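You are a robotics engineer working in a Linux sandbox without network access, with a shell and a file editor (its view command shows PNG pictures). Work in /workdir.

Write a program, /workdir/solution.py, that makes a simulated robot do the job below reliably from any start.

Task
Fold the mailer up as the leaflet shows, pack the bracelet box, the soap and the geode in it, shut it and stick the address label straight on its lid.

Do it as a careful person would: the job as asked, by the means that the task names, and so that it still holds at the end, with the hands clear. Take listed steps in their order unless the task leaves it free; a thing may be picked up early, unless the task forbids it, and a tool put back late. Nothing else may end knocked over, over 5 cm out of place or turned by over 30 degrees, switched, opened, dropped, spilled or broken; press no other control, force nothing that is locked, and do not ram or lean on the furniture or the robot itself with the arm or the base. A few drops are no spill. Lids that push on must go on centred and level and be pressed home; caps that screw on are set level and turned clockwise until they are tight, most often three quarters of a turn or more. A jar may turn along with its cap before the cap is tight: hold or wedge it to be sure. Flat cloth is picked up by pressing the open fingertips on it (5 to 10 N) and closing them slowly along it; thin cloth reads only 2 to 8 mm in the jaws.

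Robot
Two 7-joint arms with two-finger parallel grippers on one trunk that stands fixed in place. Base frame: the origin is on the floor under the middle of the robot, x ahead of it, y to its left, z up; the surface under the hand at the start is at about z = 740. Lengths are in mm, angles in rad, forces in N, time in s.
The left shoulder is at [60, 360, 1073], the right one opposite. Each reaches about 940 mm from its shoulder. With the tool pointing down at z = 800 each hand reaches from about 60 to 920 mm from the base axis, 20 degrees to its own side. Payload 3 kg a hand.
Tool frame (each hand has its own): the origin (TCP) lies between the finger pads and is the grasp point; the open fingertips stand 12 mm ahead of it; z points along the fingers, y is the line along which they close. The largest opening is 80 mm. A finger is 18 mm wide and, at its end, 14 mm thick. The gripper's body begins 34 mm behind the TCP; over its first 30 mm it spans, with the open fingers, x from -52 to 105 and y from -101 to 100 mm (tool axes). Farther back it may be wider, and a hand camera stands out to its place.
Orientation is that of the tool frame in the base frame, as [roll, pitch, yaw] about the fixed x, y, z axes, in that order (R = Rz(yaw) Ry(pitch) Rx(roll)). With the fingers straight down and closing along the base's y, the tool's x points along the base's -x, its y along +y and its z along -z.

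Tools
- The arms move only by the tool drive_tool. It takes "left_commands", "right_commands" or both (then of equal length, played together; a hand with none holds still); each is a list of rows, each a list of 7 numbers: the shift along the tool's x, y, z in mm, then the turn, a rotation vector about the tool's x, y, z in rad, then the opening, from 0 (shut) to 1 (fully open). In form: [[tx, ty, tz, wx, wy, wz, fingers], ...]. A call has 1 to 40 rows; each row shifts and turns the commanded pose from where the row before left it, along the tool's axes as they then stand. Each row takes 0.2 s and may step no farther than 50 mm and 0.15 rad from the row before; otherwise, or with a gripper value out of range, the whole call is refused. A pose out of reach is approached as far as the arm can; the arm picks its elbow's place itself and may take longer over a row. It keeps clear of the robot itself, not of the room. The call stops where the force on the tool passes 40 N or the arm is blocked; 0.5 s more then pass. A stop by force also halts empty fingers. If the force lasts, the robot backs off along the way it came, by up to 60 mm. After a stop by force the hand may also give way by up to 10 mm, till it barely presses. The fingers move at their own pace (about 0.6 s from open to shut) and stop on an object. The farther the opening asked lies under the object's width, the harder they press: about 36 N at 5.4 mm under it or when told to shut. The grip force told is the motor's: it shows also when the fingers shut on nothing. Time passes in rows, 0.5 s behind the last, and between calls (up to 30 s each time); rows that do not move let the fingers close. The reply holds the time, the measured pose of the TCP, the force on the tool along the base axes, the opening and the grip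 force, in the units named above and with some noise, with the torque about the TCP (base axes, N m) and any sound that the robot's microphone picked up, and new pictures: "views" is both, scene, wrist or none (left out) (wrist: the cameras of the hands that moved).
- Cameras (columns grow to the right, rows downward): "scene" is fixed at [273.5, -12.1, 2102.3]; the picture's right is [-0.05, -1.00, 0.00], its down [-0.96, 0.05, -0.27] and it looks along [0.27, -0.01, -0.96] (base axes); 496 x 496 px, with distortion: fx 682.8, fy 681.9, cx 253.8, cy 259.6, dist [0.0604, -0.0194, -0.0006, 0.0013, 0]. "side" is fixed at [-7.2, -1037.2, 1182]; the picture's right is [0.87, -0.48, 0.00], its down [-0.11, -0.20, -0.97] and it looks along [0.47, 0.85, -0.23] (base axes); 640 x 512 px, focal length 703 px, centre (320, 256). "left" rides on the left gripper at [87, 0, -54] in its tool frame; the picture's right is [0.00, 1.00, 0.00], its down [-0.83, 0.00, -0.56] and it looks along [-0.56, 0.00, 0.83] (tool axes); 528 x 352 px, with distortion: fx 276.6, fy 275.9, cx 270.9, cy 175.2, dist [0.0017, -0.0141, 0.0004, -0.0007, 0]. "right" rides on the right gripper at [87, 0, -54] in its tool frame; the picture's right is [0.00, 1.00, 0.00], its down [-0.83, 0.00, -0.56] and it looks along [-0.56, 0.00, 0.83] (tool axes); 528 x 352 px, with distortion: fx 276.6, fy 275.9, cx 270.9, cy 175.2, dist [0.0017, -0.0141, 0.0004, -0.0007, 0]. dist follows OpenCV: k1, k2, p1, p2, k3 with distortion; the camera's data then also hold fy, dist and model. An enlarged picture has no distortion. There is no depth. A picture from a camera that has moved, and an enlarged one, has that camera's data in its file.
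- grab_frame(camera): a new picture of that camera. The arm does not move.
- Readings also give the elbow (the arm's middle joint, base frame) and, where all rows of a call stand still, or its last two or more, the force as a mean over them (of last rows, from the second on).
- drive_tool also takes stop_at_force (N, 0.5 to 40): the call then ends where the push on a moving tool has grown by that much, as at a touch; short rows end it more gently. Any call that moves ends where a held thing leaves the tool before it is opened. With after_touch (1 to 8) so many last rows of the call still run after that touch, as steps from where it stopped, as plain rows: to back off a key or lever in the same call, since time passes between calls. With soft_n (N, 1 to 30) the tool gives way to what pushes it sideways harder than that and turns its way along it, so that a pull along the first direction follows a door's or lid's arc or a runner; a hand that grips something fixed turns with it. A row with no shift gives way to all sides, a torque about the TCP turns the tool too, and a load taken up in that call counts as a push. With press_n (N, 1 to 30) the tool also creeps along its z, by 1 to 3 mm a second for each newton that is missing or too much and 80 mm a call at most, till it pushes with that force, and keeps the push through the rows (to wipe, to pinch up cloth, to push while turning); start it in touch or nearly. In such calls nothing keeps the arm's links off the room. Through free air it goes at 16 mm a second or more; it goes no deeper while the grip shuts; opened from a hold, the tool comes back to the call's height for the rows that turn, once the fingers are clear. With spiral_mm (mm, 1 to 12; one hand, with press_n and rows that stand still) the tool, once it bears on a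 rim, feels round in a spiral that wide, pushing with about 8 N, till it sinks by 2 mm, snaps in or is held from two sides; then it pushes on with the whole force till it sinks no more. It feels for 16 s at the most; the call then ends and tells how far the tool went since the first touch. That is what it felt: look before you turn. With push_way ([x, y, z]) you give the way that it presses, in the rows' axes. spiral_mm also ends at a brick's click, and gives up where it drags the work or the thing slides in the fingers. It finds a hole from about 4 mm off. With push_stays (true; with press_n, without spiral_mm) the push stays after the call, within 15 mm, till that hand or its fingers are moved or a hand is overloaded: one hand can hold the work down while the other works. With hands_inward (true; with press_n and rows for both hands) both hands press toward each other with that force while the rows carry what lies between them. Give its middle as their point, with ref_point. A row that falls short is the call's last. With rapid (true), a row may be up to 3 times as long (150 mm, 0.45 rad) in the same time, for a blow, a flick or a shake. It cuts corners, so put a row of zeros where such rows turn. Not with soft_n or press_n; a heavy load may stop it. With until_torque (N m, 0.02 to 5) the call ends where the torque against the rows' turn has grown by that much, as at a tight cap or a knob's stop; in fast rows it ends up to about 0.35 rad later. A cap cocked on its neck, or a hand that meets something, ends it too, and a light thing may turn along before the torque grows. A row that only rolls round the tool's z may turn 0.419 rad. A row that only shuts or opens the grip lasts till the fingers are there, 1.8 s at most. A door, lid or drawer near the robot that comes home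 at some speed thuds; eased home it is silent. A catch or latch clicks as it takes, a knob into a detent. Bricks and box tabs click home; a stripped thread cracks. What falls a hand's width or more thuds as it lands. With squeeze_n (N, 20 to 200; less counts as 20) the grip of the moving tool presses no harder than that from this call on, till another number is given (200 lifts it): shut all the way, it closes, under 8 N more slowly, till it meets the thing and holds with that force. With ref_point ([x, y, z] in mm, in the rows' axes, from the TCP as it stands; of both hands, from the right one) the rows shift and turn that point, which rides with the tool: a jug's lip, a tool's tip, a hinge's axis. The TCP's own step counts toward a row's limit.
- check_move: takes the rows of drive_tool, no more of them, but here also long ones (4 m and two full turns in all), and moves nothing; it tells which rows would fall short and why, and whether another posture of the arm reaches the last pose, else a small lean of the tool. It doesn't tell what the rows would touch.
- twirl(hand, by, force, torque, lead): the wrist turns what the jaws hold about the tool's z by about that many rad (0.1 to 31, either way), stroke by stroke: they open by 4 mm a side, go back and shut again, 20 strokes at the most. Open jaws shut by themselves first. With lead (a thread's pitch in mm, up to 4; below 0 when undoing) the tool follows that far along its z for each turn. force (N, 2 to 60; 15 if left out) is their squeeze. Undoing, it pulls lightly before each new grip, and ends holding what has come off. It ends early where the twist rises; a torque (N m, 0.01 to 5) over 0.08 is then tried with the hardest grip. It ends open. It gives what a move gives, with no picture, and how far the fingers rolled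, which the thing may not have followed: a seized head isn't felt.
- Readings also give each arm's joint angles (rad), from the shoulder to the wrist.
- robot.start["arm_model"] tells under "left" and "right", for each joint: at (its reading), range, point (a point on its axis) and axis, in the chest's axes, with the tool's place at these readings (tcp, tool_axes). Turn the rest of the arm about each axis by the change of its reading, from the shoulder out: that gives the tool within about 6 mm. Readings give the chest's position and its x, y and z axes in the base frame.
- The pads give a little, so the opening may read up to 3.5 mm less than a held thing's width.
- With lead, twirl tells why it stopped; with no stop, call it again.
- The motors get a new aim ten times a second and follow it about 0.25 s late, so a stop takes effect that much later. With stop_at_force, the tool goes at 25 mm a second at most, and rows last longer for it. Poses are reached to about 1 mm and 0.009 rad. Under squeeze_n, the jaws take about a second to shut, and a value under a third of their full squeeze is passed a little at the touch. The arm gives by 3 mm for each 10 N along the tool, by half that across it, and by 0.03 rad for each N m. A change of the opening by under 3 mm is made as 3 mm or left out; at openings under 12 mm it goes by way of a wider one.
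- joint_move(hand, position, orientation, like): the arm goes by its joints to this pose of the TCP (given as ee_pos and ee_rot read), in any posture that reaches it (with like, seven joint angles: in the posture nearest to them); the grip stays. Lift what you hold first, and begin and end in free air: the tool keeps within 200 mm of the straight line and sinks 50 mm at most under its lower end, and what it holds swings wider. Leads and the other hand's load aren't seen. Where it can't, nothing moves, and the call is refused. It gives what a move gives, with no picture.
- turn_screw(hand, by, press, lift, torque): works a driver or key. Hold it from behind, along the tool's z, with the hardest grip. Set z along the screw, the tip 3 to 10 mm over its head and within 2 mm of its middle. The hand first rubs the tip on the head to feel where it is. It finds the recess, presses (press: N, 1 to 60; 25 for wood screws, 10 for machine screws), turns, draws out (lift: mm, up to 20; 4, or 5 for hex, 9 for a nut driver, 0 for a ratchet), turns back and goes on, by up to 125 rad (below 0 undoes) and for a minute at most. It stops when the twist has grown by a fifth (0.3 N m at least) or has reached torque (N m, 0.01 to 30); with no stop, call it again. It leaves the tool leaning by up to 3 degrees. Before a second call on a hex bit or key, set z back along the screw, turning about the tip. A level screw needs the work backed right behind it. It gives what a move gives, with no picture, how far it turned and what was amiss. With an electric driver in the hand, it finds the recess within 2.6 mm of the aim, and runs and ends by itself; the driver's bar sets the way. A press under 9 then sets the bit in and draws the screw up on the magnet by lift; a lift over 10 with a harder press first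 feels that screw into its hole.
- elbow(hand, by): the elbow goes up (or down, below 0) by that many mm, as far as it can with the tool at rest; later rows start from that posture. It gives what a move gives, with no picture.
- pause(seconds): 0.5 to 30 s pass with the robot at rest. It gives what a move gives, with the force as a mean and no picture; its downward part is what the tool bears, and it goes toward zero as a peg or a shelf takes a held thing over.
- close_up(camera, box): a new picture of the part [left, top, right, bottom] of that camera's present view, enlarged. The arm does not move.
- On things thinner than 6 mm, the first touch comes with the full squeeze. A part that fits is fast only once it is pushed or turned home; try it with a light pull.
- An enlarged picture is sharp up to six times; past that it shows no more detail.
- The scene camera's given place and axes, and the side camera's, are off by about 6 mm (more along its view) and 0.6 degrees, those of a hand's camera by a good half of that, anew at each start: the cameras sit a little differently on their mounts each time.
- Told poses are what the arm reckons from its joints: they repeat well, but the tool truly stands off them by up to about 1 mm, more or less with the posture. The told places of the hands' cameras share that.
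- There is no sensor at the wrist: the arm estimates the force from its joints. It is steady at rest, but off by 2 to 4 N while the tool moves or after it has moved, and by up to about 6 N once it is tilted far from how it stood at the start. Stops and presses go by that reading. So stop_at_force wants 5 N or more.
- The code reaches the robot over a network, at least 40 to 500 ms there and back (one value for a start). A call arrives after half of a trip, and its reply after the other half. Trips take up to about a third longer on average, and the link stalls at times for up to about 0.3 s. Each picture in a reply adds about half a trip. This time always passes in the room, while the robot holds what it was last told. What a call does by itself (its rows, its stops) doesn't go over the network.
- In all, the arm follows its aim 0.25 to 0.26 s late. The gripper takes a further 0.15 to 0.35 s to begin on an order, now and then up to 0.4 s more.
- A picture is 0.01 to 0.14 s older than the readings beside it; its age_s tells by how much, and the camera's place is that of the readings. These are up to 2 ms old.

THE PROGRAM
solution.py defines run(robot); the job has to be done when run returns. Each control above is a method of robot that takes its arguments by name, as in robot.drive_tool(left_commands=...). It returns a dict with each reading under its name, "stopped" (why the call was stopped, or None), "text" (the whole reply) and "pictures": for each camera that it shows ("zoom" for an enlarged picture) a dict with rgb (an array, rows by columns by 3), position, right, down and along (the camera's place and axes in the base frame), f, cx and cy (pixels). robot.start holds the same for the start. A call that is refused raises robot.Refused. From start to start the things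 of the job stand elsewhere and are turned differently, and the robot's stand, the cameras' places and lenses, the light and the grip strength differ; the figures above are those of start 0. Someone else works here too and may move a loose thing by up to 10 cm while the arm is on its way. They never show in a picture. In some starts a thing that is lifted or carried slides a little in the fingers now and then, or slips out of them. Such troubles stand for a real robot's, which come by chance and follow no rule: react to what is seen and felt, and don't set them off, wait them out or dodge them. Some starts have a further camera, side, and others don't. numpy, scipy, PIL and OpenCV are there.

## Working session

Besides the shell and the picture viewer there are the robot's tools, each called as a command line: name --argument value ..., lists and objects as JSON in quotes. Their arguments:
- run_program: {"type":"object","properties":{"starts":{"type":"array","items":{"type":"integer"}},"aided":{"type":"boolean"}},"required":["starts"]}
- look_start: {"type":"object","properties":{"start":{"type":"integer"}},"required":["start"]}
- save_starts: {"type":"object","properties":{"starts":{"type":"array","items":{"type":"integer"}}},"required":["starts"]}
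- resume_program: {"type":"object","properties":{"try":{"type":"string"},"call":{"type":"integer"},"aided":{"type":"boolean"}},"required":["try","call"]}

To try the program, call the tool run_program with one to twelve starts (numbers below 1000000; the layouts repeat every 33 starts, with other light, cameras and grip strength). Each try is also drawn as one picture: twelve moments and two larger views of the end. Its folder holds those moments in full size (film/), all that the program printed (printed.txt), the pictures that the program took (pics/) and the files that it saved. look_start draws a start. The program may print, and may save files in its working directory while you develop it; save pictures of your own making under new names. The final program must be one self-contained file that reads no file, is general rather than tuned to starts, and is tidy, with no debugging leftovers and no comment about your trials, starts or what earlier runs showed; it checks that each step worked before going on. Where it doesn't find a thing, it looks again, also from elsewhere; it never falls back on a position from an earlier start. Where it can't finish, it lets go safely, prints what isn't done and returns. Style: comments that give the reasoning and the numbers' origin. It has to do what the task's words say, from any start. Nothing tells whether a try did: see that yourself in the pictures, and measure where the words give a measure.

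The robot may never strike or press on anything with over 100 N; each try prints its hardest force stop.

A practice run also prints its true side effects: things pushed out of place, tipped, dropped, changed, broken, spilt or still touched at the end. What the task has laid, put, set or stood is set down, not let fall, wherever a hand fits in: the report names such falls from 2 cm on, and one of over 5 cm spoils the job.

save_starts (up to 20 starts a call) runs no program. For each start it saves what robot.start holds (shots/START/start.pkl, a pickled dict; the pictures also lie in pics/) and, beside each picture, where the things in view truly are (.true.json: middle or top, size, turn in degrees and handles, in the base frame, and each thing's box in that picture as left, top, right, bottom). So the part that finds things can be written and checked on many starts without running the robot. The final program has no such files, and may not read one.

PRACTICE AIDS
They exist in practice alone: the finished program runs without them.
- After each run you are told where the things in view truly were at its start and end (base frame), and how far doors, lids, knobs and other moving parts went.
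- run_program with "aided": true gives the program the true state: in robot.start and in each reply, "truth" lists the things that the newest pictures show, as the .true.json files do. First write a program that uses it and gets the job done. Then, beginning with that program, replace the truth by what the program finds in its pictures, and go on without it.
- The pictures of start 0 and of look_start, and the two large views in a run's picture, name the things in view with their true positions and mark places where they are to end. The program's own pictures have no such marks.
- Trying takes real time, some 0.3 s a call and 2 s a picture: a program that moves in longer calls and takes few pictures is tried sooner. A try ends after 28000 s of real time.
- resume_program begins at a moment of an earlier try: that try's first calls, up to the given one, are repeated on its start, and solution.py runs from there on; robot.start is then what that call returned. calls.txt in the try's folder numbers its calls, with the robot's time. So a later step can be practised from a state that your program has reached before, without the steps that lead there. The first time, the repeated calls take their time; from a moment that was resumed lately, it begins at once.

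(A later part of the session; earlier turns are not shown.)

```bash
cd /workdir && cat src/a_geometry.py src/b_vision.py
```

```text
"""Folds a flat mailer, packs three goods in it, shuts it and sticks the address label on.

Lengths are in mm and angles in degrees. The mailer's frame has its origin on the table under
the middle of the base, u toward the right wall, v toward the lid and z up.

The mailer is followed by fitting a hinged model of it to its outline in the pictures. Each step
looks, acts, looks again and is repeated if the model does not show what the step was for.
"""
import re
from contextlib import suppress
from itertools import islice

import cv2
import numpy as np
from scipy import ndimage
from scipy.spatial.transform import Rotation

HANDS = ('left', 'right')
HAND_ON = {-1: 'left', 1: 'right'}      # the hand on the -u and the +u side, lid away from the robot
OUTWARD = {'left': 1, 'right': -1}      # each hand's own side along the robot's y
SHOULDER = {'left': np.array([60., 360.]), 'right': np.array([60., -360.])}
TABLE = 740.                            # as told; the hands feel for it where a millimetre matters


class Trouble(Exception):
    """A step did not go as it should."""


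class Knock(Trouble):
    """The robot stopped a move because a hand met something."""


class Jolt(Knock):
    """The hand that stood still was stopped: card that jerks under a pressing fingertip passes for a blow."""

    def __init__(self, row):
        super().__init__('the holding hand was jolted')
        self.row = row


# ---------------------------------------------------------------- poses

def sin(a):
    return np.sin(np.radians(a))


def cos(a):
    return np.cos(np.radians(a))


def unit(a):
    return np.array([cos(a), sin(a)])


def bearing(d):
    return np.degrees(np.arctan2(d[1], d[0]))


def wrap(a, low=-180., span=360.):
    return (a - low) % span + low


def ramp(a, *knots):
    """Piecewise linear function of a through the points x0, y0, x1, y1, ..."""
    return float(np.interp(a, knots[0::2], knots[1::2]))


def rotation(vector):
    return cv2.Rodrigues(np.radians(np.asarray(vector, float)))[0]


def pose(p, R=np.eye(3)):
    M = np.eye(4)
    M[:3, :3], M[:3, 3] = R, p
    return M


def flat(x, y, yaw, z=TABLE):
    return pose([x, y, z], rotation([0, 0, yaw]))


def apply(M, points):
    return np.asarray(points, float) @ M[:3, :3].T + M[:3, 3]


def moved(M, shift):
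    return pose(M[:3, 3] + shift, M[:3, :3])


def raised(M, dz):
    return moved(M, [0, 0, dz])


def down(camera, lean_to=0., lean=0.):
    """A hand that points down, its camera toward the bearing `camera`, its top leant toward `lean_to`."""
    return rotation(lean * np.array([-sin(lean_to), cos(lean_to), 0])) @ rotation([0, 0, camera]) @ np.diag([1., -1, -1])


def tip(p, R, x=0., y=0.):
    """The tool pose that puts the point (x, y) of the fingertips' end plane at p."""
    return pose(np.asarray(p, float) - R @ [x, y, 12], R)


def finger_edge(p, R, toward, opening):
    """The tool pose that puts the outer bottom edge of the finger facing `toward` at p."""
    return tip(p, R, y=np.sign(R[:2, 1] @ toward) * (opening / 2 + 14))


def hand_balls(opening):
    """The hand as balls (x, y, z, radius) in the tool frame, sized from pictures of it."""
    balls = [(0, s * (opening / 2 + y), z, r) for s in (1, -1) for y, z, r in ((7, 3, 9), (10, -10, 9), (16, -25, 11))]
    balls += [(0, y, -54, 21) for y in np.linspace(-80, 80, 9)] + [(0, y, -82, 27) for y in np.linspace(-75, 75, 7)]
    balls += [(92, 0, -67, 19), (70, 0, -82, 9), (50, 0, -95, 9), (-40, 0, -65, 17), (-40, 0, -82, 17)]
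    balls += [(3, -55, -135, 30), (0, 0, -135, 46), (0, 0, -170, 46), (0, 0, -205, 54), (0, 0, -245, 54)]
    return np.array(balls, float)


def box_distance(frame, half, points):
    q = np.abs((points - frame[:3, 3]) @ frame[:3, :3]) - half
    return np.linalg.norm(np.maximum(q, 0), axis=-1) + np.minimum(q.max(-1), 0)


# ---------------------------------------------------------------- the mailer's model

CARD = 3.
SIDE = {-1: 'left ', 1: 'right '}


def cut_blank():
    """name: (parent, point on the crease, way out from the crease, outline), measured on the flat blank."""
    def both(half):
        return half + [(-u, v) for u, v in half[::-1]]
    panels = {
        'base': (None, None, None, both([(93, -54), (93, 54)])),
        'front': ('base', (0, -54), (0, -1), both([(90.5, -111.5), (90.5, -54)])),
        'back': ('base', (0, 54), (0, 1), both([(90.5, 54), (90.5, 111.5)])),
        'lid': ('back', (0, 111.5), (0, 1), both([(82.5, 111.5), (82.5, 215.5)])),
        'tuck': ('lid', (0, 215.5), (0, 1), both([(77, 215.5), (77, 245), (75.5, 253), (71, 260), (63, 265.2), (53, 266.8)]))}
    ear = [(90, 56.8), (135.2, 56.8), (139.2, 61), (139.2, 93.5), (114.3, 107.7), (90, 109.3)]
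    wing = [(81.3, 114), (89.7, 115.2), (97.7, 118.8), (105.4, 124.5), (114.5, 134), (123.5, 146.5), (130.4, 158.5),
            (130.4, 191.5), (81.3, 209.2)]
    for s, side in SIDE.items():
        for name, parent, outline in (
                ('back ear', 'back', ear), ('front ear', 'front', [(u, -v) for u, v in ear]), ('wing', 'lid', wing),
                ('outer', 'base', [(93, -55.3), (151, -55.3), (151, 55.3), (93, 55.3)]),
                ('top', side + 'outer', [(151, -51.2), (158, -51), (158, 51), (151, 51.2)]),
                ('inner', side + 'top', [(158, -51), (213.2, -47.9), (213.2, 47.9), (158, 51)])):
            panels[side + name] = (parent, (s * outline[0][0], 0), (s, 0), [(s * u, v) for u, v in outline])
    return panels


PANELS = cut_blank()
OUTLINE = {name: np.c_[panel[3], np.full(len(panel[3]), CARD / 2)] for name, panel in PANELS.items()}


def rim_samples(name):
    """Points along a panel's rim, with the rim's outward normal and whether the rim is a crease there."""
    corners = OUTLINE[name]
    creases = [(point, way) for other, (parent, point, way, _) in PANELS.items() if parent and name in (other, parent)]
    rows = []
    for a, b in zip(corners, np.roll(corners, -1, 0)):
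        length = np.linalg.norm(b - a)
        normal = np.cross(b - a, [0, 0, 1]) / length
        normal *= np.sign(normal @ (a - corners.mean(0)))
        crease = any(abs(normal[:2] @ way) > .99 and abs((a[:2] - point) @ way) < 1.5 for point, way in creases)
        count = int(length // 6)
        rows += [[*(a + (b - a) * (i + .5) / count), *normal, crease] for i in range(count)]
    return np.array(rows)


RIM = {name: rim_samples(name) for name in PANELS}
BLANK_POINTS = np.vstack([rim[::3, :3] for rim in RIM.values()])


def frame_of(state):
    """A mailer's state is a dict of x, y, yaw and the fold angle of each panel that is not flat."""
    return flat(state['x'], state['y'], state['yaw'])


def panel_frames(state):
    frames = {'base': frame_of(state)}
    for name, (parent, point, way, _) in PANELS.items():
        if parent:
            frames[name] = frames[parent]
            if state.get(name):
                R = rotation(np.array([way[1], -way[0], 0]) * state[name])
                hinge = np.array([*point, CARD / 2])
                frames[name] = frames[parent] @ pose(hinge - R @ hinge, R)
    return frames


def panel_boxes(state):
    return [(frame @ pose((OUTLINE[name].max(0) + OUTLINE[name].min(0)) / 2), np.ptp(OUTLINE[name], axis=0) / 2 + [0, 0, CARD / 2])
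            for name, frame in panel_frames(state).items()]


def middle_of(state):
    points = np.vstack([apply(frame, OUTLINE[name]) for name, frame in panel_frames(state).items()])
    return (points.max(0) + points.min(0)) / 2


# ---------------------------------------------------------------- pictures

WOOD = np.array([150., 127., 92.])      # each picture is scaled so that the table has this colour
GOODS = {'bracelet box': (56., 88., 19.), 'soap': (44., 64., 18.), 'geode': (48., 56., 19.)}
LABEL = (88., 46.)
FEEDER = (118., 120., 75.)              # the label lies on its top, with its middle over the front face


def chroma(rgb):
    """Log ratios red/green and blue/green: they tell colours apart whatever the shade."""
    logs = np.log(np.asarray(rgb, np.float32) + 6)
    return logs[..., 0] - logs[..., 1], logs[..., 2] - logs[..., 1]


class Camera:
    """What is learnt about a camera: how far it sits off its told place and axes, and its colour cast."""

    def __init__(self, name):
        self.name = name
        self.spread = np.array([6, 6, 10, .6, .6, .6] if name == 'scene' else [3.5, 3.5, 6, .35, .35, .35])    # as told
        self.error = np.zeros(6)
        self.gain = 1.


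class View:
    """A picture, its camera and what its colours say. `balls` cover the hands, which hide what is behind them."""

    def __init__(self, picture, camera, balls):
        self.camera = camera
        axes = np.array([picture['right'], picture['down'], picture['along']], float).T
        self.told = pose(picture['position'], Rotation.from_matrix(axes).as_matrix())
        self.focal = np.array([picture['f'], picture.get('fy', picture['f'])], float)
        self.centre = np.array([picture['cx'], picture['cy']], float) - .5
        self.dist = picture.get('dist')
        rgb = cv2.GaussianBlur(np.asarray(picture['rgb'], np.float32), (0, 0), .6)
        self.shape = rgb.shape[:2]
        self.clear = np.ones(self.shape, np.uint8)
        pixels, depths = self.project(balls[:, :3])
        for pixel, depth, radius in zip(pixels, depths, balls[:, 3]):
            if depth > 2.5 * radius + 30 and np.abs(pixel).max() < 2000:
                cv2.circle(self.clear, tuple(int(c) for c in pixel), int(1.25 * radius * self.focal[0] / depth), 0, -1)
        self.clear = self.clear > 0
        self.balance(rgb)
        rgb *= camera.gain
        self.red, self.blue = chroma(rgb)
        self.light = rgb.mean(-1) / WOOD.mean()
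        self.tealness = (rgb[..., 1] + rgb[..., 2]) / 2 - rgb[..., 0]
        self.teal = (self.red < -.33) & (np.abs(self.blue) < .25) & self.clear
        self.warm = (self.red - self.blue > .22) & (self.red > -.02) & (self.blue < -.06) & self.clear

    def balance(self, rgb):
        """Sets the camera's gains so that the wood in the middle of the table has its usual colour."""
        x, y = np.meshgrid(np.arange(540, 720, 6.), np.arange(-450, 520, 6.))
        colours = self.sample(rgb, np.stack([x, y, np.full_like(x, TABLE)], -1)).reshape(-1, 3)
        red, blue = chroma(colours)
        colours = colours[(red > 0) & (red < .36) & (blue < -.13) & (blue > -.55)]
        if len(colours) > 500:
            self.camera.gain = WOOD / np.median(colours, 0)

    def frame(self):
        return self.told @ pose(self.camera.error[:3], rotation(self.camera.error[3:]))

    def project(self, points):
        frame = self.frame()
        q = (points - frame[:3, 3]) @ frame[:3, :3]
        xy = q[..., :2] / np.maximum(q[..., 2:], 10)
        if self.dist is not None:
            k1, k2, p1, p2, k3 = self.dist
            x, y = np.clip(xy[..., 0], -1.3, 1.3), np.clip(xy[..., 1], -1.3, 1.3)
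            r = x * x + y * y
            xy = xy * (1 + r * (k1 + r * (k2 + r * k3)))[..., None] + np.stack(
                [2 * p1 * x * y + p2 * (r + 2 * x * x), 2 * p2 * x * y + p1 * (r + 2 * y * y)], -1)
        return xy * self.focal + self.centre, q[..., 2]

    def sample(self, image, points):
        """The image's values at a two-dimensional array of points in the room; zero outside the picture."""
        return lookup(image, self.project(points)[0])

    def silhouette(self, frames, shrink=1):
        mask = np.zeros((self.shape[0] // shrink, self.shape[1] // shrink), np.uint8)
        corners = self.project(np.vstack([apply(frame, OUTLINE[name]) for name, frame in frames.items()]))[0]
        corners = np.clip(((corners + .5) / shrink - .5) * 8, -3e4, 3e4).astype(np.int32)
        for polygon in np.split(corners, np.cumsum([len(OUTLINE[name]) for name in frames])[:-1]):
            cv2.fillConvexPoly(mask, polygon, 1, shift=3)
        return mask


def lookup(image, pixels):
    pixels = pixels.astype(np.float32)
    return cv2.remap(np.asarray(image, np.float32), pixels[..., 0], pixels[..., 1], cv2.INTER_LINEAR)


def plane(centre, reach, cell, z):
    """A square of points at height z: rows run along x, columns along y."""
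    steps = np.arange(-reach, reach + cell / 2, cell)
    x, y = np.meshgrid(centre[0] + steps, centre[1] + steps, indexing='ij')
    return np.stack([x, y, np.full_like(x, z)], -1)


def largest_patch(mask):
    labels, count = ndimage.label(mask)
    if not count:
        return mask
    return labels == 1 + np.argmax(np.bincount(labels.ravel())[1:])


# ---------------------------------------------------------------- finding the mailer

def overlap_score(views, around):
    """A function that tells how much teal, less how much table, a state's silhouette covers (mm^2 per view)."""
    gains = []
    for view in views:
        gain = np.where(view.teal, 1, np.where(view.warm, -1, -.15 * view.clear)).astype(np.float32)
        gain = cv2.resize(gain, (view.shape[1] // 2, view.shape[0] // 2), interpolation=cv2.INTER_AREA)
        gains.append(gain * (2 * view.project(around)[1] / view.focal[0]) ** 2 / len(views))

    def score(state):
        frames = panel_frames(state)
        return sum(float(gain[view.silhouette(frames, 2) > 0].sum()) for view, gain in zip(views, gains))
    return score


def climb(score, guess, spread):
    """Pattern search over the entries named in `spread`, held weakly to the guess."""
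    ways = [{name: 1} for name in spread]
    ways += [{PANELS[name][0]: 1, name: -1} for name in spread if name in PANELS and PANELS[name][0] in spread]

    def value(state):
        return score(state) - 15 * sum(((state[name] - guess[name]) / spread[name]) ** 2 for name in spread)
    guess = {**dict.fromkeys(spread, 0.), **guess}
    best, most = guess, value(guess)
    for share in (1, .5, .25, .12):
        for _ in range(6):
            before = most
            for way in ways:
                step = share * min(spread[name] for name in way)
                for sign in (1, -1):
                    state = {**best, **{name: best[name] + sign * step * k for name, k in way.items()}}
                    worth = value(state)
                    if worth > most:
                        best, most = state, worth
                        break
            if most == before:
                break
    return best, most


def match_edges(view, state, reach):
    """Pairs points of the model's outline with the nearest step from teal to table across it."""
    frames = panel_frames(state)
    covered = view.silhouette(frames)
    eye = view.frame()[:3, 3]
    rows = []
    for index, (name, frame) in enumerate(frames.items()):
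        sight = eye - apply(frame, OUTLINE[name].mean(0))
        facing = sight @ frame[:3, 2] / np.linalg.norm(sight)
        if abs(facing) < .15:
            continue
        local, outward, crease = RIM[name][:, :3].copy(), RIM[name][:, 3:6], RIM[name][:, 6]
        local[:, 2] += np.sign(facing) * CARD / 2 * (1 - crease)       # cut edges are brown: only the face is teal
        pixels, depth = view.project(apply(frame, local))
        along = view.project(apply(frame, local + np.cross(outward, [0, 0, 1])))[0] - pixels
        normal = along[:, ::-1] * [1, -1] / (np.linalg.norm(along, axis=1, keepdims=True) + 1e-9)
        normal *= np.sign(((view.project(apply(frame, local + outward))[0] - pixels) * normal).sum(1, keepdims=True))
        bulge = crease * CARD / 2 * view.focal[0] / np.maximum(depth, 10)
        rows.append(np.c_[np.full(len(local), index), local, normal, pixels + normal * bulge[:, None], bulge][depth > 60])
    rows = np.vstack(rows)
    rows = rows[lookup(covered, (rows[:, 6:8] + 3 * rows[:, 4:6])[None])[0] < .1]
    offsets = np.arange(-reach - 3, reach + 3.1, .5)
    pixels = rows[:, None, 6:8] + offsets[:, None] * rows[:, None, 4:6]
    tealness, teal, warm = (lookup(image, pixels) for image in (view.tealness, view.teal, view.warm))
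    fall = (tealness[:, 4:-8] - tealness[:, 8:-4])
    valid = (teal[:, 1:-11] > .5) & (warm[:, 11:-1] > .5)
    best = np.argmax(valid * fall / (1 + (offsets[6:-6] / reach) ** 2), 1)
    each = np.arange(len(rows))
    near = np.clip(best[:, None] + np.arange(-3, 4), 0, fall.shape[1] - 1)
    weight = np.maximum(fall[each[:, None], near] - .5 * fall[each, best][:, None], 0) + 1e-9
    found = (weight * offsets[6:-6][near]).sum(1) / weight.sum(1)
    good = valid[each, best] & (fall[each, best] > 8)
    rows[:, 6:8] += rows[:, 4:6] * (found - rows[:, 8])[:, None]
    return rows[good]


def fit_edges(views, state, spread, cameras=()):
    """Refines the entries of the state named in `spread`, and the given cameras' errors, on the outline's edges.

    Returns the state and the share of the edge points that lie within a pixel and a half of the model."""
    names = list(spread)
    prior = np.r_[[state.get(name, 0.) for name in names], np.zeros(6 * len(cameras))]
    sigma = np.concatenate([[spread[name] for name in names]] + [camera.spread for camera in cameras])
    x = np.concatenate([prior[:len(names)]] + [camera.error for camera in cameras])

    def unpack(x):
        for camera, error in zip(cameras, x[len(names):].reshape(-1, 6)):
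            camera.error = error
        return {**state, **dict(zip(names, x))}

    def misses(x):
        frames = np.array(list(panel_frames(unpack(x)).values()))
        parts = []
        for view, rows in zip(views, matches):
            frame = frames[rows[:, 0].astype(int)]
            points = np.einsum('nij,nj->ni', frame[:, :3, :3], rows[:, 1:4]) + frame[:, :3, 3]
            parts.append(((view.project(points)[0] - rows[:, 6:8]) * rows[:, 4:6]).sum(1))
        return np.concatenate(parts)

    for reach in (12, 9, 6, 4, 3, 3):
        matches = [match_edges(view, unpack(x), reach) for view in views]
        miss = misses(x)
        if len(miss) < 20:
            return unpack(x), 0.
        slope = np.stack([misses(x + .01 * step) - miss for step in np.eye(len(x))], 1) / .01
        change = np.zeros(len(x))
        for _ in range(5):
            weight = .3 / (1 + ((miss + slope @ change) / (reach / 4)) ** 2) ** 2
            change = np.linalg.solve(slope.T @ (weight[:, None] * slope) + np.diag(sigma ** -2.),
                                     -slope.T @ (weight * miss) - (x - prior) / sigma ** 2)
        x = x + change
    matches = [match_edges(view, unpack(x), 8) for view in views]
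    return unpack(x), float(np.mean(np.abs(misses(x)) < 1.5))


def agreement(views, state):
    """How well the state's silhouette and the teal around it coincide (0 to 1), over all views."""
    frames = panel_frames(state)
    shared = either = 0
    for view in views:
        covered = view.silhouette(frames) > 0
        labels = ndimage.label(view.teal)[0]
        teal = np.isin(labels, np.unique(labels[covered & view.teal]))
        shared += (covered & teal).sum()
        either += (teal | covered & view.warm).sum()
    return shared / max(either, 1)


def follow(views, guesses, spread):
    """The mailer's state, searched near the guesses and, if it may have moved, around them. None if nothing fits."""
    score = overlap_score(views, middle_of(guesses[0]))
    for wide in (False, True):
        if wide and 'x' in spread:
            steps = np.arange(-150, 151, 30)
            guesses = sorted(({**guess, 'x': guess['x'] + x, 'y': guess['y'] + y, 'yaw': guess['yaw'] + turn} for guess in guesses
                              for x in steps for y in steps for turn in range(-45, 46, 15)), key=score)[:-4:-1]
        scaled = {name: size * (2.5 if wide else 1) for name, size in spread.items()}
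        states, scores = zip(*(climb(score, guess, scaled) for guess in guesses))
        # Card before card does not show in the outline, so the first guess wins unless another is clearly better.
        state, share = fit_edges(views, states[np.argmax(scores) if max(scores) > scores[0] + 60 else 0], spread)
        if share > .5 and agreement(views, state) > .92:
            return state
    return None


def find_blank(views):
    """Tries the flat blank at every place and turn on a map of the teal that the views show."""
    cell = 6.
    points = plane((600, 0), 540, cell, TABLE + CARD)
    gain = sum(view.sample(view.teal * 1. - view.warm - .3 * (view.clear & ~view.teal & ~view.warm), points) for view in views)
    best = None
    for yaw in range(-180, 180, 3):
        stencil = np.zeros((101, 101), np.float32)
        for corners in OUTLINE.values():
            cv2.fillConvexPoly(stencil, np.int32((apply(flat(0, 0, yaw), corners)[:, 1::-1] / cell + 50) * 8), 1, shift=3)
        scores = cv2.filter2D(gain.astype(np.float32), -1, stencil, borderType=cv2.BORDER_CONSTANT) / stencil.sum()
        where = np.unravel_index(np.argmax(scores), scores.shape)
        if best is None or scores[where] > best[0]:
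            best = scores[where], {'x': points[where][0], 'y': points[where][1], 'yaw': float(yaw)}
    return best[1] if best[0] > .4 else None


# ---------------------------------------------------------------- finding the other things

def mark_of(view, name):
    """The colour that only this good has: pink card, the soap's green band, purple crystals."""
    if name == 'bracelet box':
        return (view.red > .3) & (view.blue > -.08) & (view.blue < .45) & (view.light > .4) & view.clear
    if name == 'soap':
        return (view.red < -.07) & (view.blue < -.22) & (view.light > .4) & view.clear
    return (view.blue > .55) & (view.red > .1) & view.clear


def top_of(view, name):
    """The colours of a good's top: its mark, with the cream soap or the geode's pale rim."""
    mask = mark_of(view, name)
    if name == 'soap':
        pale = (view.red < .11) & (view.light > 1.1) | (view.red < .08) & (view.blue > -.24) & (view.light > .7)      # in light or shade
        mask = mask | pale & (view.red > -.3) & (view.blue < -.07)
    if name == 'geode':
        mask = mask | (view.blue > -.12) & (view.red > -.27) & (view.red < .22) & (view.light > .6) | (view.blue > .3)
    return mask & view.clear


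def spot_good(views, name, floor=TABLE):
    """Where most of the views show a good's mark, or None."""
    points = plane((620, 150), 520, 4., floor + GOODS[name][2])
    marked = sum(ndimage.uniform_filter(view.sample(mark_of(view, name), points), 5) for view in views)
    bare = sum(ndimage.uniform_filter(view.sample(view.warm & ~top_of(view, name), points), 3) for view in views)
    score = ndimage.uniform_filter(marked - bare, 7 if name == 'bracelet box' else 2)
    return points[largest_patch(score > .7 * score.max())].mean(0)[:2] if score.max() > .45 else None


def rectangle(points):
    """Middle, bearing of the short side, short and long side of the least rectangle around the points."""
    centre, (a, b), angle = cv2.minAreaRect(points[:, :2].astype(np.float32))
    return np.array(centre), wrap(angle + 90 * (a > b), -90, 180), min(a, b) + .5, max(a, b) + .5


def measure_good(view, name, near, floor=TABLE):
    """The pose of a good near a place: x runs along its short side. None if it is not seen whole."""
    short, long, height = GOODS[name]
    points = plane(near, 150, 1., floor + height)
    mark = largest_patch(ndimage.binary_opening(view.sample(mark_of(view, name), points) > .5, iterations=2))
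    if mark.sum() < 120:
        return None
    top = view.sample(top_of(view, name), points) > .5
    top &= np.linalg.norm(points - points[mark].mean(0), axis=-1) < np.hypot(short, long) / 2 + 14
    top = ndimage.binary_fill_holes(ndimage.binary_closing(top, iterations=2))
    top = largest_patch(ndimage.binary_opening(top, iterations=4))
    if name != 'geode':
        # A box shows a side too. Its top is what stays of the patch when that is slid away by the side's width.
        shift = (points[mark].mean(0) - view.frame()[:3, 3]) * (height / (view.frame()[2, 3] - floor))
        top &= ndimage.shift(top, shift[:2] * (1. if name == 'bracelet box' else .6), order=0)
    if top.sum() < .5 * short * long:
        return None
    centre, yaw, a, b = rectangle(points[top])
    if abs(a - short) > 9 or abs(b - long) > 10:
        return None
    if name == 'geode':
        # An uneven stone sits still in the jaws where it is narrowest.
        yaw = min(range(-90, 90, 2), key=lambda turn: np.ptp(points[top][:, :2] @ unit(turn)))
    return flat(*centre, yaw, floor)


def white_patches(view, frame, reach, least_light=1.):
    """Poses, in a frame's plane, of the patches of white that have about the label's size: x runs along the short side."""
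    white = (np.abs(view.red) < .16) & (view.blue > -.17) & (view.blue < .17) & (view.light > least_light) & view.clear
    cell = 2. if reach > 150 else .5
    points = plane((0, 0), reach, cell, 0)
    mask = ndimage.binary_closing(view.sample(white, apply(frame, points)) > .5, iterations=int(3 / cell))     # over the print
    labels, count = ndimage.label(ndimage.binary_opening(ndimage.binary_fill_holes(mask), iterations=int(7 / cell)))
    patches = [rectangle(points[labels == 1 + k]) for k in range(count)]
    return [flat(*centre, yaw, 0) for centre, yaw, short, long in patches if abs(short - LABEL[1]) < 8 and abs(long - LABEL[0]) < 9]


def find_label(view, near=(620, -280), reach=360):
    """The pose of the label on its feeder, x pointing into the feeder. None if it is not seen whole."""
    level = flat(*near, 0, TABLE + FEEDER[2])
    dark = (view.light < .95) & (view.blue > -.05) & (view.red < .08) & (view.red > -.3)
    for patch in white_patches(view, level, reach, 1.2):
        for frame in (level @ patch, level @ patch @ flat(0, 0, 180, 0)):
            if view.sample(dark, apply(frame, plane((68, 0), 36, 6., 0))).mean() > .75:
                return frame
    return None
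```

```bash
cd /workdir && cat src/c_motion.py
```

```text
# ---------------------------------------------------------------- the room

class Room:
    """What is known to stand on the table, and how far a hand is from it."""
    CELL = 5.
    GRID = plane((650, 0), 760, CELL, TABLE)
    CLUTTER_HEIGHT = 250.               # taken for whatever hides the table and is not part of the job
    FREE_DEPTH = 530.                   # the back of the bench holds brown cartons, which can't be told from it

    def __init__(self):
        self.mailer = None
        self.label = None
        self.goods = {}
        self.edge = None
        self.clutter = None

    def chart(self, views):
        """Finds the table's front edge and how far each place is from the things that are not part of the job.

        A large thing stands where no view shows bare table. Seen from aside a slim one hides the table only at its
        very foot, so beyond the goods it is enough that most views don't show it."""
        x, y = self.GRID[..., 0], self.GRID[..., 1]
        seen, wood, teal = np.zeros((3, *x.shape))
        for view in views:
            wooden = (view.red > .05) & (view.red < .25) & (view.blue > -.5) & (view.light > .25) & (view.light < 1.2)
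            wooden &= view.red + view.blue < -.05       # the floor is redder than the table
            on_hand = view.camera.name in HANDS         # the arms hide much from the scene camera
            for count, mask in ((seen, view.clear & on_hand), (wood, wooden & view.clear), (teal, view.teal)):
                count += view.sample(mask, self.GRID) > .5
        bare = (wood > 0) | largest_patch(ndimage.binary_opening(teal > 0, iterations=4))
        share = ndimage.minimum_filter1d(bare[:, (y[0] > -200) & (y[0] < 450)].mean(1), 13, origin=-6)
        self.edge = float(x[np.argmax(share > .6), 0])
        known = (x < self.edge + 25) | (y < self.label[1, 3]) & (x < self.label[0, 3] + 120)
        for centre, radius in [(good[:2, 3], 60) for good in self.goods.values()] + [(self.feeder()[0][:2, 3], 135)]:
            known |= np.hypot(x - centre[0], y - centre[1]) < radius
        large = ndimage.binary_opening(~ndimage.binary_opening(bare | known, iterations=2), iterations=2)
        slim = ndimage.binary_opening((wood < .55 * seen) & ~known & (y > max(good[1, 3] for good in self.goods.values()) + 60) & (y > 480))
        self.clutter = ndimage.distance_transform_edt(~(large | slim | (x > self.edge + self.FREE_DEPTH))) * self.CELL

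    def feeder(self):
        """The feeder's box, lengthened by the label that stands out of it."""
        overhang = LABEL[1] / 2
        return (self.label @ pose([(FEEDER[0] - overhang) / 2, 0, -FEEDER[2] / 2]),
                np.array([FEEDER[0] + overhang, FEEDER[1], FEEDER[2]]) / 2)

    def fixed_gaps(self, points):
        """Distances from the things that must stay where they are."""
        gaps = np.full(points.shape[:-1], 1e3)
        if self.label is not None:
            gaps = box_distance(*self.feeder(), points)
        if self.clutter is not None:
            cells = np.clip(np.rint((points[..., :2] - self.GRID[0, 0, :2]) / self.CELL).astype(int), 0, len(self.GRID) - 1)
            over = np.maximum(points[..., 2] - TABLE - self.CLUTTER_HEIGHT, 0)
            gaps = np.minimum(gaps, np.hypot(self.clutter[cells[..., 0], cells[..., 1]], over))
        return gaps

    def goods_gaps(self, points, but=None):
        gaps = np.full(points.shape[:-1], 1e3)
        for name, frame in self.goods.items():
            if name != but:
                half = np.array(GOODS[name]) / 2
                gaps = np.minimum(gaps, box_distance(raised(frame, half[2]), half, points))
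        return gaps

    def gaps(self, balls):
        """The least distance from anything, for each set of balls."""
        points = balls[..., :3]
        gaps = np.minimum.reduce([self.fixed_gaps(points), self.goods_gaps(points), points[..., 2] - TABLE])
        for frame, half in panel_boxes(self.mailer) if self.mailer else ():
            gaps = np.minimum(gaps, box_distance(frame, half, points))
        return (gaps - balls[..., 3]).min(-1)


def balls_at(P, opening, load=None):
    balls = hand_balls(opening) if load is None else np.vstack([hand_balls(opening), load])
    return np.c_[apply(P, balls[:, :3]), balls[:, 3]]


def gaps_between(a, b):
    apart = np.linalg.norm(a[..., :, None, :3] - b[..., None, :, :3], axis=-1)
    return (apart - a[..., :, None, 3] - b[..., None, :, 3]).min((-1, -2))


# ---------------------------------------------------------------- the arms

ELBOWS_OUT = 180.       # by the arm's model, this leaves 45 mm between the forearms at every work place


def turn_between(A, B):
    return Rotation.from_matrix(A[:3, :3].T @ B[:3, :3]).as_rotvec()


def blend(hand, A, B):
    """Poses from A to B, 12 mm and 2.5 degrees apart at most, rolling the way that the wrist can."""
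    def parts(P):
        top = -P[:3, 2]
        lean = np.degrees(np.arccos(np.clip(top[2], -1, 1))) * np.r_[unit(bearing(top) + 90), 0]
        camera = bearing(rotation(-lean) @ P[:3, 0])
        return np.r_[P[:3, 3], lean, wrap(camera, -40 if hand == 'left' else 40)]     # the last joint's range
    a, b = parts(A), parts(B)
    count = max(np.linalg.norm(b[:3] - a[:3]) / 12, (np.linalg.norm(b[3:6] - a[3:6]) + abs(b[6] - a[6])) / 2.5, 1)
    return [pose(p[:3], rotation(p[3:6]) @ down(p[6])) for p in np.linspace(a, b, int(np.ceil(count)) + 1)[1:]]


class Arms:
    """Drives the hands: along given paths for the work, round obstacles in between."""

    def __init__(self, robot, room):
        self.robot, self.room = robot, room
        self.readings = dict(robot.start)
        self.jaws = {hand: min(80., self.opening(hand)) for hand in HANDS}
        self.aim = {hand: self.pose(hand) for hand in HANDS}
        self.load = dict.fromkeys(HANDS)            # balls round what a hand carries
        self.wary = False                           # the last way through free air was not free

    def pose(self, hand):
        return pose(self.readings[hand + '_ee_pos'], Rotation.from_euler('xyz', self.readings[hand + '_ee_rot']).as_matrix())

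    def opening(self, hand):
        return float(self.readings[hand + '_opening'])

    def give(self, hand):
        """How far the hand is held off its aim: the arm yields by about 0.4 mm for each newton."""
        return self.pose(hand)[:3, 3] - self.aim[hand][:3, 3]

    def balls(self, hand, loaded=True):
        return balls_at(self.pose(hand), self.opening(hand), self.load[hand] if loaded else None)

    def joints(self, hand, angles):
        """A point on each joint's axis, and the axes, at these joint angles."""
        model = self.robot.start['arm_model'][hand]
        M, points, axes = pose(self.readings['chest position'], np.transpose(self.readings['chest axes'])), [], []
        for point, axis, at, angle in zip(model['point'], model['axis'], model['at'], angles):
            points.append(apply(M, point))
            axes.append(M[:3, :3] @ axis)
            R = rotation(np.degrees(angle - at) * np.array(axis))
            M = M @ pose(point - R @ point, R)
        return np.array(points), np.array(axes)

    def other_arm(self, hand):
        """Balls round the other hand and its forearm, from the wrist (fifth joint) to the elbow, with the room that the robot keeps."""
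        other = opposite(hand)
        points = self.joints(other, self.readings[other + '_joint angles'])[0]
        return np.vstack([self.balls(other), np.c_[np.linspace(points[4], points[3], 6), np.full(6, 80.)]])

    def take_posture(self, hand, angles, P=None):
        """Goes by the joints to the posture nearest to these angles that has the tool at P, or where it is."""
        P = self.pose(hand) if P is None else P
        with suppress(self.robot.Refused):          # a better posture is a help, not a need
            self.note(self.robot.joint_move(hand=hand, like=[float(angle) for angle in angles], position=P[:3, 3].tolist(),
                                            orientation=Rotation.from_matrix(P[:3, :3]).as_euler('xyz').tolist()))
        self.aim[hand] = self.pose(hand)

    def elbow_out(self, hand, angles=None):
        """How far the elbow stands outward of the upright plane through shoulder and hand."""
        elbow = self.joints(hand, self.readings[hand + '_joint angles'] if angles is None else angles)[0][3, :2]
        return (elbow - SHOULDER[hand]) @ unit(bearing(self.pose(hand)[:2, 3] - SHOULDER[hand]) + 90 * OUTWARD[hand])

    def swing_elbow(self, hand, out):
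        """Swings an elbow to `out`, or as far toward it as the joints allow, with the tool at rest."""
        low, high = np.transpose(self.robot.start['arm_model'][hand]['range'])

        def miss(angles):
            return abs(self.elbow_out(hand, angles) - out)

        def play(angles):
            return min((angles - low).min(), (high - angles).min(), .1)
        postures = [np.array(self.readings[hand + '_joint angles'])]
        while miss(postures[-1]) > 10 and len(postures) < 60:
            points, axes = self.joints(hand, postures[-1])
            idle = .05 * np.linalg.svd(np.c_[axes, np.cross(points, axes) / 500].T)[2][-1]        # leaves the tool in place
            angles = min(postures[-1] + idle, postures[-1] - idle, key=miss)
            if miss(angles) >= miss(postures[-1]) or play(angles) < play(postures[-1]):
                break
            postures.append(angles)
        for angles in postures[:0:-10][::-1]:       # in short moves, so that the tool strays by a few mm only
            self.take_posture(hand, angles)

    def is_wound(self, hand):
        """The first and third joint wind up against each other as the upper arm passes upright, and so does the wrist."""
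        _, _, upper_arm, _, forearm, _, _ = self.readings[hand + '_joint angles']
        return abs(upper_arm) > 1.3 or abs(forearm) > 1.7

    def straighten(self, hand):
        """Puts an arm in free air back into its plain posture, so that it works alike whatever went before.

        Wound far, it unwinds without swinging the hand only where the upper arm is upright again."""
        P, wound = self.aim[hand], self.is_wound(hand)
        if wound:
            self.go({hand: rest_pose(hand)})
        angles = self.readings[hand + '_joint angles']
        if wound or abs(angles[2]) > .2:
            self.take_posture(hand, [angles[0] + angles[2], 0, 0, angles[3], 0, 1, angles[6]])
        if wound:
            self.go({hand: P})

    def free_joints(self, hand):
        """Gets an arm out of a posture in which its joints' limits bar all ways: up as best it can, then by the joints."""
        high = raised(self.aim[hand], TABLE + 380 - self.aim[hand][2, 3])
        for track in islice(self.routes(hand, high, self.jaws[hand], self.other_arm(hand)), 1):
            with suppress(Trouble):
                self.play({hand: track}, stop_at_force=15)
        self.aim[hand] = self.pose(hand)
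        if self.room.gaps(self.balls(hand)) > 100:          # a move by the joints may sink by 50 mm
            self.take_posture(hand, [0, 0, 0, 2.1, 0, 1, -.7], raised(rest_pose(hand), 70))

    def note(self, reply):
        self.readings.update(reply)
        return reply

    def pause(self, seconds):
        self.note(self.robot.pause(seconds=seconds))

    def rows(self, tracks, indices):
        """The robot's commands that lead from the present aim through these entries (pose, opening) of the tracks."""
        commands = {}
        for hand, track in tracks.items():
            A, commands[hand + '_commands'] = self.aim[hand], []
            for P, opening in (track[min(index, len(track) - 1)] for index in indices):
                row = *A[:3, :3].T @ (P[:3, 3] - A[:3, 3]), *turn_between(A, P), opening / 80
                commands[hand + '_commands'].append([float(c) for c in row])
                A = P
        return commands

    def play(self, tracks, **options):
        """Drives along the tracks, one entry a row. Returns whether a held thing left the fingers."""
        length = max(map(len, tracks.values()))
        for first in range(0, length, 40):
            indices = range(first, min(first + 40, length))
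            reply = self.note(self.robot.drive_tool(**self.rows(tracks, indices), **options))
            for hand, track in tracks.items():
                self.aim[hand], self.jaws[hand] = track[min(indices[-1], len(track) - 1)]
            short = 'out of reach' in reply['text'] and max(np.linalg.norm(self.give(hand)) for hand in tracks) > 12
            if reply['stopped'] or short:
                if 'held thing' in (reply['stopped'] or ''):
                    self.aim.update({hand: self.pose(hand) for hand in tracks})
                    return True
                self.aim = {hand: self.pose(hand) for hand in HANDS}        # a stop slackens both arms
                blow = re.search(r'row (\d+) \((\w+) hand\): the force', reply['stopped'] or '')
                if blow and blow[2] not in tracks:
                    raise Jolt(first + int(blow[1]) - 1)
                raise Knock(reply['stopped']) if reply['stopped'] else Trouble('a hand did not reach its place')
        return False

    def can_play(self, tracks):
        length = max(map(len, tracks.values()))
        indices = np.linspace(length - 1, 0, min(length, 12), endpoint=False).astype(int)[::-1]
        return 'fall short' not in self.robot.check_move(**self.rows(tracks, indices))['text']

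    def move(self, paths, step=10., jaws=None, jolts=2, **options):
        """Straight through the given poses, `step` mm a row, the hands keeping pace with each other.

        If the other hand holds the box and is jolted, it presses again and the move goes on."""
        paths = {hand: path if isinstance(path, list) else [path] for hand, path in paths.items()}
        jaws = {**self.jaws, **(jaws or {})}
        tracks = {hand: [] for hand in paths}
        at = dict(self.aim)
        for index in range(max(map(len, paths.values()))):
            to = {hand: path[min(index, len(path) - 1)] for hand, path in paths.items()}
            count = int(np.ceil(max(max(np.linalg.norm(to[hand][:3, 3] - at[hand][:3, 3]) / step,
                                        np.linalg.norm(turn_between(at[hand], to[hand])) / .1, 1) for hand in paths)))
            for hand in paths:
                A, shift, turn = at[hand], to[hand][:3, 3] - at[hand][:3, 3], np.degrees(turn_between(at[hand], to[hand]))
                tracks[hand] += [(pose(A[:3, 3] + t * shift, A[:3, :3] @ rotation(t * turn)), jaws[hand])
                                 for t in np.arange(1, count + 1) / count]
            at = to
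        holding = {hand: self.aim[hand] for hand in HANDS if hand not in paths}
        try:
            let_slip = self.play(tracks, **options)
        except Jolt as jolt:
            if not jolts:
                raise
            self.move(holding, 1.2, jolts=0)
            rest = {hand: [P for P, _ in track[max(jolt.row - 1, 0):]] for hand, track in tracks.items()}
            return self.move(rest, step, jaws, jolts - 1, **options)
        if let_slip:
            # Card that slides out from between the fingers ends a call as a dropped thing does.
            if any(self.load[hand] is not None for hand in paths):
                raise Trouble('the thing slipped out of the fingers')
            self.move(at, step, jaws, jolts, **options)

    def grip(self, hand, opening, **options):
        self.move({hand: self.aim[hand]}, jaws={hand: opening}, **options)

    def land(self, places, depth):
        """Comes down on the places, slowly at the end since the arm stops late, and aims `depth` below them.

        An arm that aims straight down also pushes away from its shoulder, with a third of the force. That is all
        the friction there is between card and table, so the aim is drawn toward the shoulder to cancel it."""
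        self.move({hand: raised(P, 4.5) for hand, P in places.items()}, 8)
        aims = {**self.aim, **{hand: moved(P, depth * np.r_[.3 * unit(bearing(SHOULDER[hand] - P[:2, 3])), -1])
                               for hand, P in places.items()}}
        try:
            self.move({hand: aims[hand] for hand in places}, 1.2 if depth < 3 else 1.5)
        except Knock:       # the table is so hard that even this touch can trip the force stop
            self.move(aims, 1.2)

    def feel(self, places):
        """Touches down on the places and returns by how much each lies higher than thought."""
        self.land(places, 2.5)
        for _ in range(2):
            short = {hand: raised(self.aim[hand], -1.5) for hand in places if self.give(hand)[2] < 1.2}
            if short:
                self.move(short, 1.5)
        return {hand: self.pose(hand)[2, 3] - P[2, 3] for hand, P in places.items()}

    def routes(self, hand, goal, opening, other=None):
        """Tracks to the goal that keep clear of the room and of the balls `other`: the roomy ones first, shortest first."""
        start, before = self.aim[hand], self.jaws[hand]

        def gaps(track):
            balls = np.array([balls_at(P, jaws, self.load[hand]) for P, jaws in track])
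            return np.minimum(self.room.gaps(balls), 1e3 if other is None else gaps_between(balls, other))

        def leg(A, B, jaws):
            track = [(P, jaws) for P in blend(hand, A, B)] if A is not B else []
            return track, gaps(track) if track else []

        def doors(P):
            """Ways out of a tight place: none, back along the fingers, up, and out to the hand's own side."""
            shifts = [-70 * P[:3, 2]] + [[0, OUTWARD[hand] * y, z] for y, z in ((0, 40), (0, 100), (0, 180), (0, 270), (120, 20), (140, 140))]
            return [P] + [moved(P, shift) for shift in shifts if P[2, 3] + shift[2] < TABLE + 400]

        balls = balls_at(goal, opening)
        if (balls[:, 2] - balls[:, 3]).min() < TABLE or other is not None and gaps_between(balls, other) < 2:
            return
        ends = gaps([(start, before), (goal, opening)])
        ways = [(A, B, out, into) for ins in [[(B, leg(B, goal, opening)) for B in doors(goal)]]
                for A, out in ((A, leg(start, A, before)) for A in doors(start)) for B, into in ins]
        tight = []
        for A, B, out, into in sorted(ways, key=lambda way: 12 * len(way[2][0] + way[3][0]) + np.linalg.norm((way[0] - way[1])[:3, 3])):
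            legs = out, leg(A, B, opening), into
            track, found = [row for part in legs for row in part[0]], np.concatenate([part[1] for part in legs])
            # 25 mm are kept where possible; near its ends the way may be as tight as they are.
            need = np.repeat([min(25, ends[0] - 3), 25, min(25, ends[1] - 3)], [len(part[0]) for part in legs])
            index = np.arange(len(track))
            slack = (found - np.minimum.reduce([need, ends[0] - 3 + 3 * index, ends[1] - 3 + 3 * index[::-1]])).min()
            # A stop takes 0.25 s to act: 12 mm a row keeps a blow small; three times that only far from everything.
            near = ndimage.minimum_filter1d(found, 5) < 55
            track = [row for k, row in enumerate(track) if near[k] or k % 3 == 2 or k >= len(track) - 2]
            if slack >= 0:
                yield track
            elif found.min() >= min(2, ends.min() - 3):
                tight.append((slack, track))
        yield from (track for _, track in sorted(tight, key=lambda way: -way[0]))

    def travel(self, goals, jaws=None, elbows=0.):
        """Takes the hands through free air to their goals, with the elbows at least so far out if they can be.

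        Each forearm bulges by 130 mm on its inner side. Where the hands work close together, the elbows
        have to stand out, so that the bulges face the chest and not each other."""
        self.go(goals, jaws, elbows)
        for hand in goals:
            if self.elbow_out(hand) < elbows - 50 and self.is_wound(hand):
                self.straighten(hand)
                self.arrive({hand: [(goals[hand], self.jaws[hand])]}, elbows)

    def go(self, goals, jaws=None, elbows=0.):
        """Moves both hands together if their ways keep apart, else one after the other."""
        jaws = {**self.jaws, **(jaws or {})}
        if len(goals) == 2:
            tracks = {hand: next(self.routes(hand, goals[hand], jaws[hand]), None) for hand in HANDS}
            if all(tracks.values()):
                length = max(map(len, tracks.values()))
                apart = gaps_between(*(np.array([balls_at(*tracks[hand][min(index, len(tracks[hand]) - 1)], self.load[hand])
                                                 for index in range(length)]) for hand in HANDS))
                if apart[-1] > 2 and apart.min() > min(45, apart[0] - 3, apart[-1] - 3) and self.can_play(tracks):
                    return self.arrive(tracks, elbows)

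        def way(hand):
            routes = islice(self.routes(hand, goals[hand], jaws[hand], self.other_arm(hand)), 10)
            return next((track for track in routes if self.can_play({hand: track})), None)
        for hand in sorted(goals, key=lambda hand: -gaps_between(balls_at(goals[hand], jaws[hand]), self.other_arm(hand))):
            track = way(hand)
            if track is None:
                self.free_joints(hand)
                track = way(hand)
            if track is None:
                raise Trouble(f'no clear way for the {hand} hand')
            self.arrive({hand: track}, elbows)

    def arrive(self, tracks, elbows):
        """Plays the tracks, then counts on from where the hands truly are, so that the arm's standing error drops out."""
        try:
            slipped = self.play(tracks, **({'stop_at_force': 15} if self.wary else {}))
        except Knock:
            self.wary = True
            raise
        self.wary = False
        if slipped:
            raise Trouble('the thing slipped out of the fingers')
        for hand in tracks:
            if self.elbow_out(hand) < elbows - 50:
                self.swing_elbow(hand, elbows)
        for attempt in range(3):
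            self.aim.update({hand: self.pose(hand) for hand in tracks})
            off = {hand: max(np.linalg.norm(self.aim[hand][:3, 3] - track[-1][0][:3, 3]),
                             200 * np.linalg.norm(turn_between(self.aim[hand], track[-1][0]))) for hand, track in tracks.items()}
            if max(off.values()) < 5:
                return
            if max(off.values()) > 60 or attempt == 2:
                raise Trouble(f'the {max(off, key=off.get)} hand did not reach its place')
            self.move({hand: track[-1][0] for hand, track in tracks.items()}, 8)

    def withdraw(self):
        """Lets go of any card and draws the hands back along their fingers, last the one that holds the box down."""
        self.pause(.5)
        self.aim = {hand: self.pose(hand) for hand in HANDS}
        goals = {hand: raised(self.aim[hand] @ pose([0, 0, -45]), 10) for hand in HANDS if self.room.gaps(self.balls(hand)) < 30}
        waiting = sorted(goals, key=lambda hand: self.readings[hand + '_force'][2])
        for hand in 2 * waiting:        # an arm that is blocked by the other gets a second turn
            if hand not in goals:
                continue
            try:
                if self.load[hand] is None and 1 < self.opening(hand) < 40:
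                    self.grip(hand, self.opening(hand) + 40)
                self.move({hand: goals[hand]}, 5)
                del goals[hand]
            except Trouble:
                for either in HANDS:
                    if self.elbow_out(either) < ELBOWS_OUT:
                        self.swing_elbow(either, ELBOWS_OUT)


def rest_pose(hand):
    """Over everything on the table, 545 mm before the shoulder, where the upper arm stands upright."""
    return tip([605, OUTWARD[hand] * 320, TABLE + 310], down(OUTWARD[hand] * 140))


def opposite(hand):
    return HANDS[hand == 'left']


def reach_left(hand, P):
    """How much farther the arm could stretch at this pose.

    Its wrist gets 720 mm from the shoulder and lies 207 mm behind the tool's origin, 88 mm off the tool's axis."""
    arm = P[:3, 3] - 207 * P[:3, 2] - [*SHOULDER[hand], 1073]
    return 720 - np.hypot(arm @ P[:3, 2], np.linalg.norm(np.cross(arm, P[:3, 2])) - 88)


def camera_pose(hand, target, side, elevation, distance):
    """The tool pose whose camera looks at the target from the bearing `side`, or as nearly so as the arm allows."""
    eye = np.asarray(target) + distance * np.r_[cos(elevation) * unit(side), sin(elevation)]
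    eye[0] = max(eye[0], 300)                       # in front of the chest
    arm = eye[:2] - SHOULDER[hand]
    eye[:2] -= arm * max(0, 1 - 650 / np.linalg.norm(arm))
    side, elevation = bearing(eye - target), bearing([np.linalg.norm((eye - target)[:2]), eye[2] - target[2]])
    R = down(side, side, 56 - elevation)            # the camera looks 34 degrees off the fingers' line
    return pose(eye - R @ [87, 0, -54], R)
```

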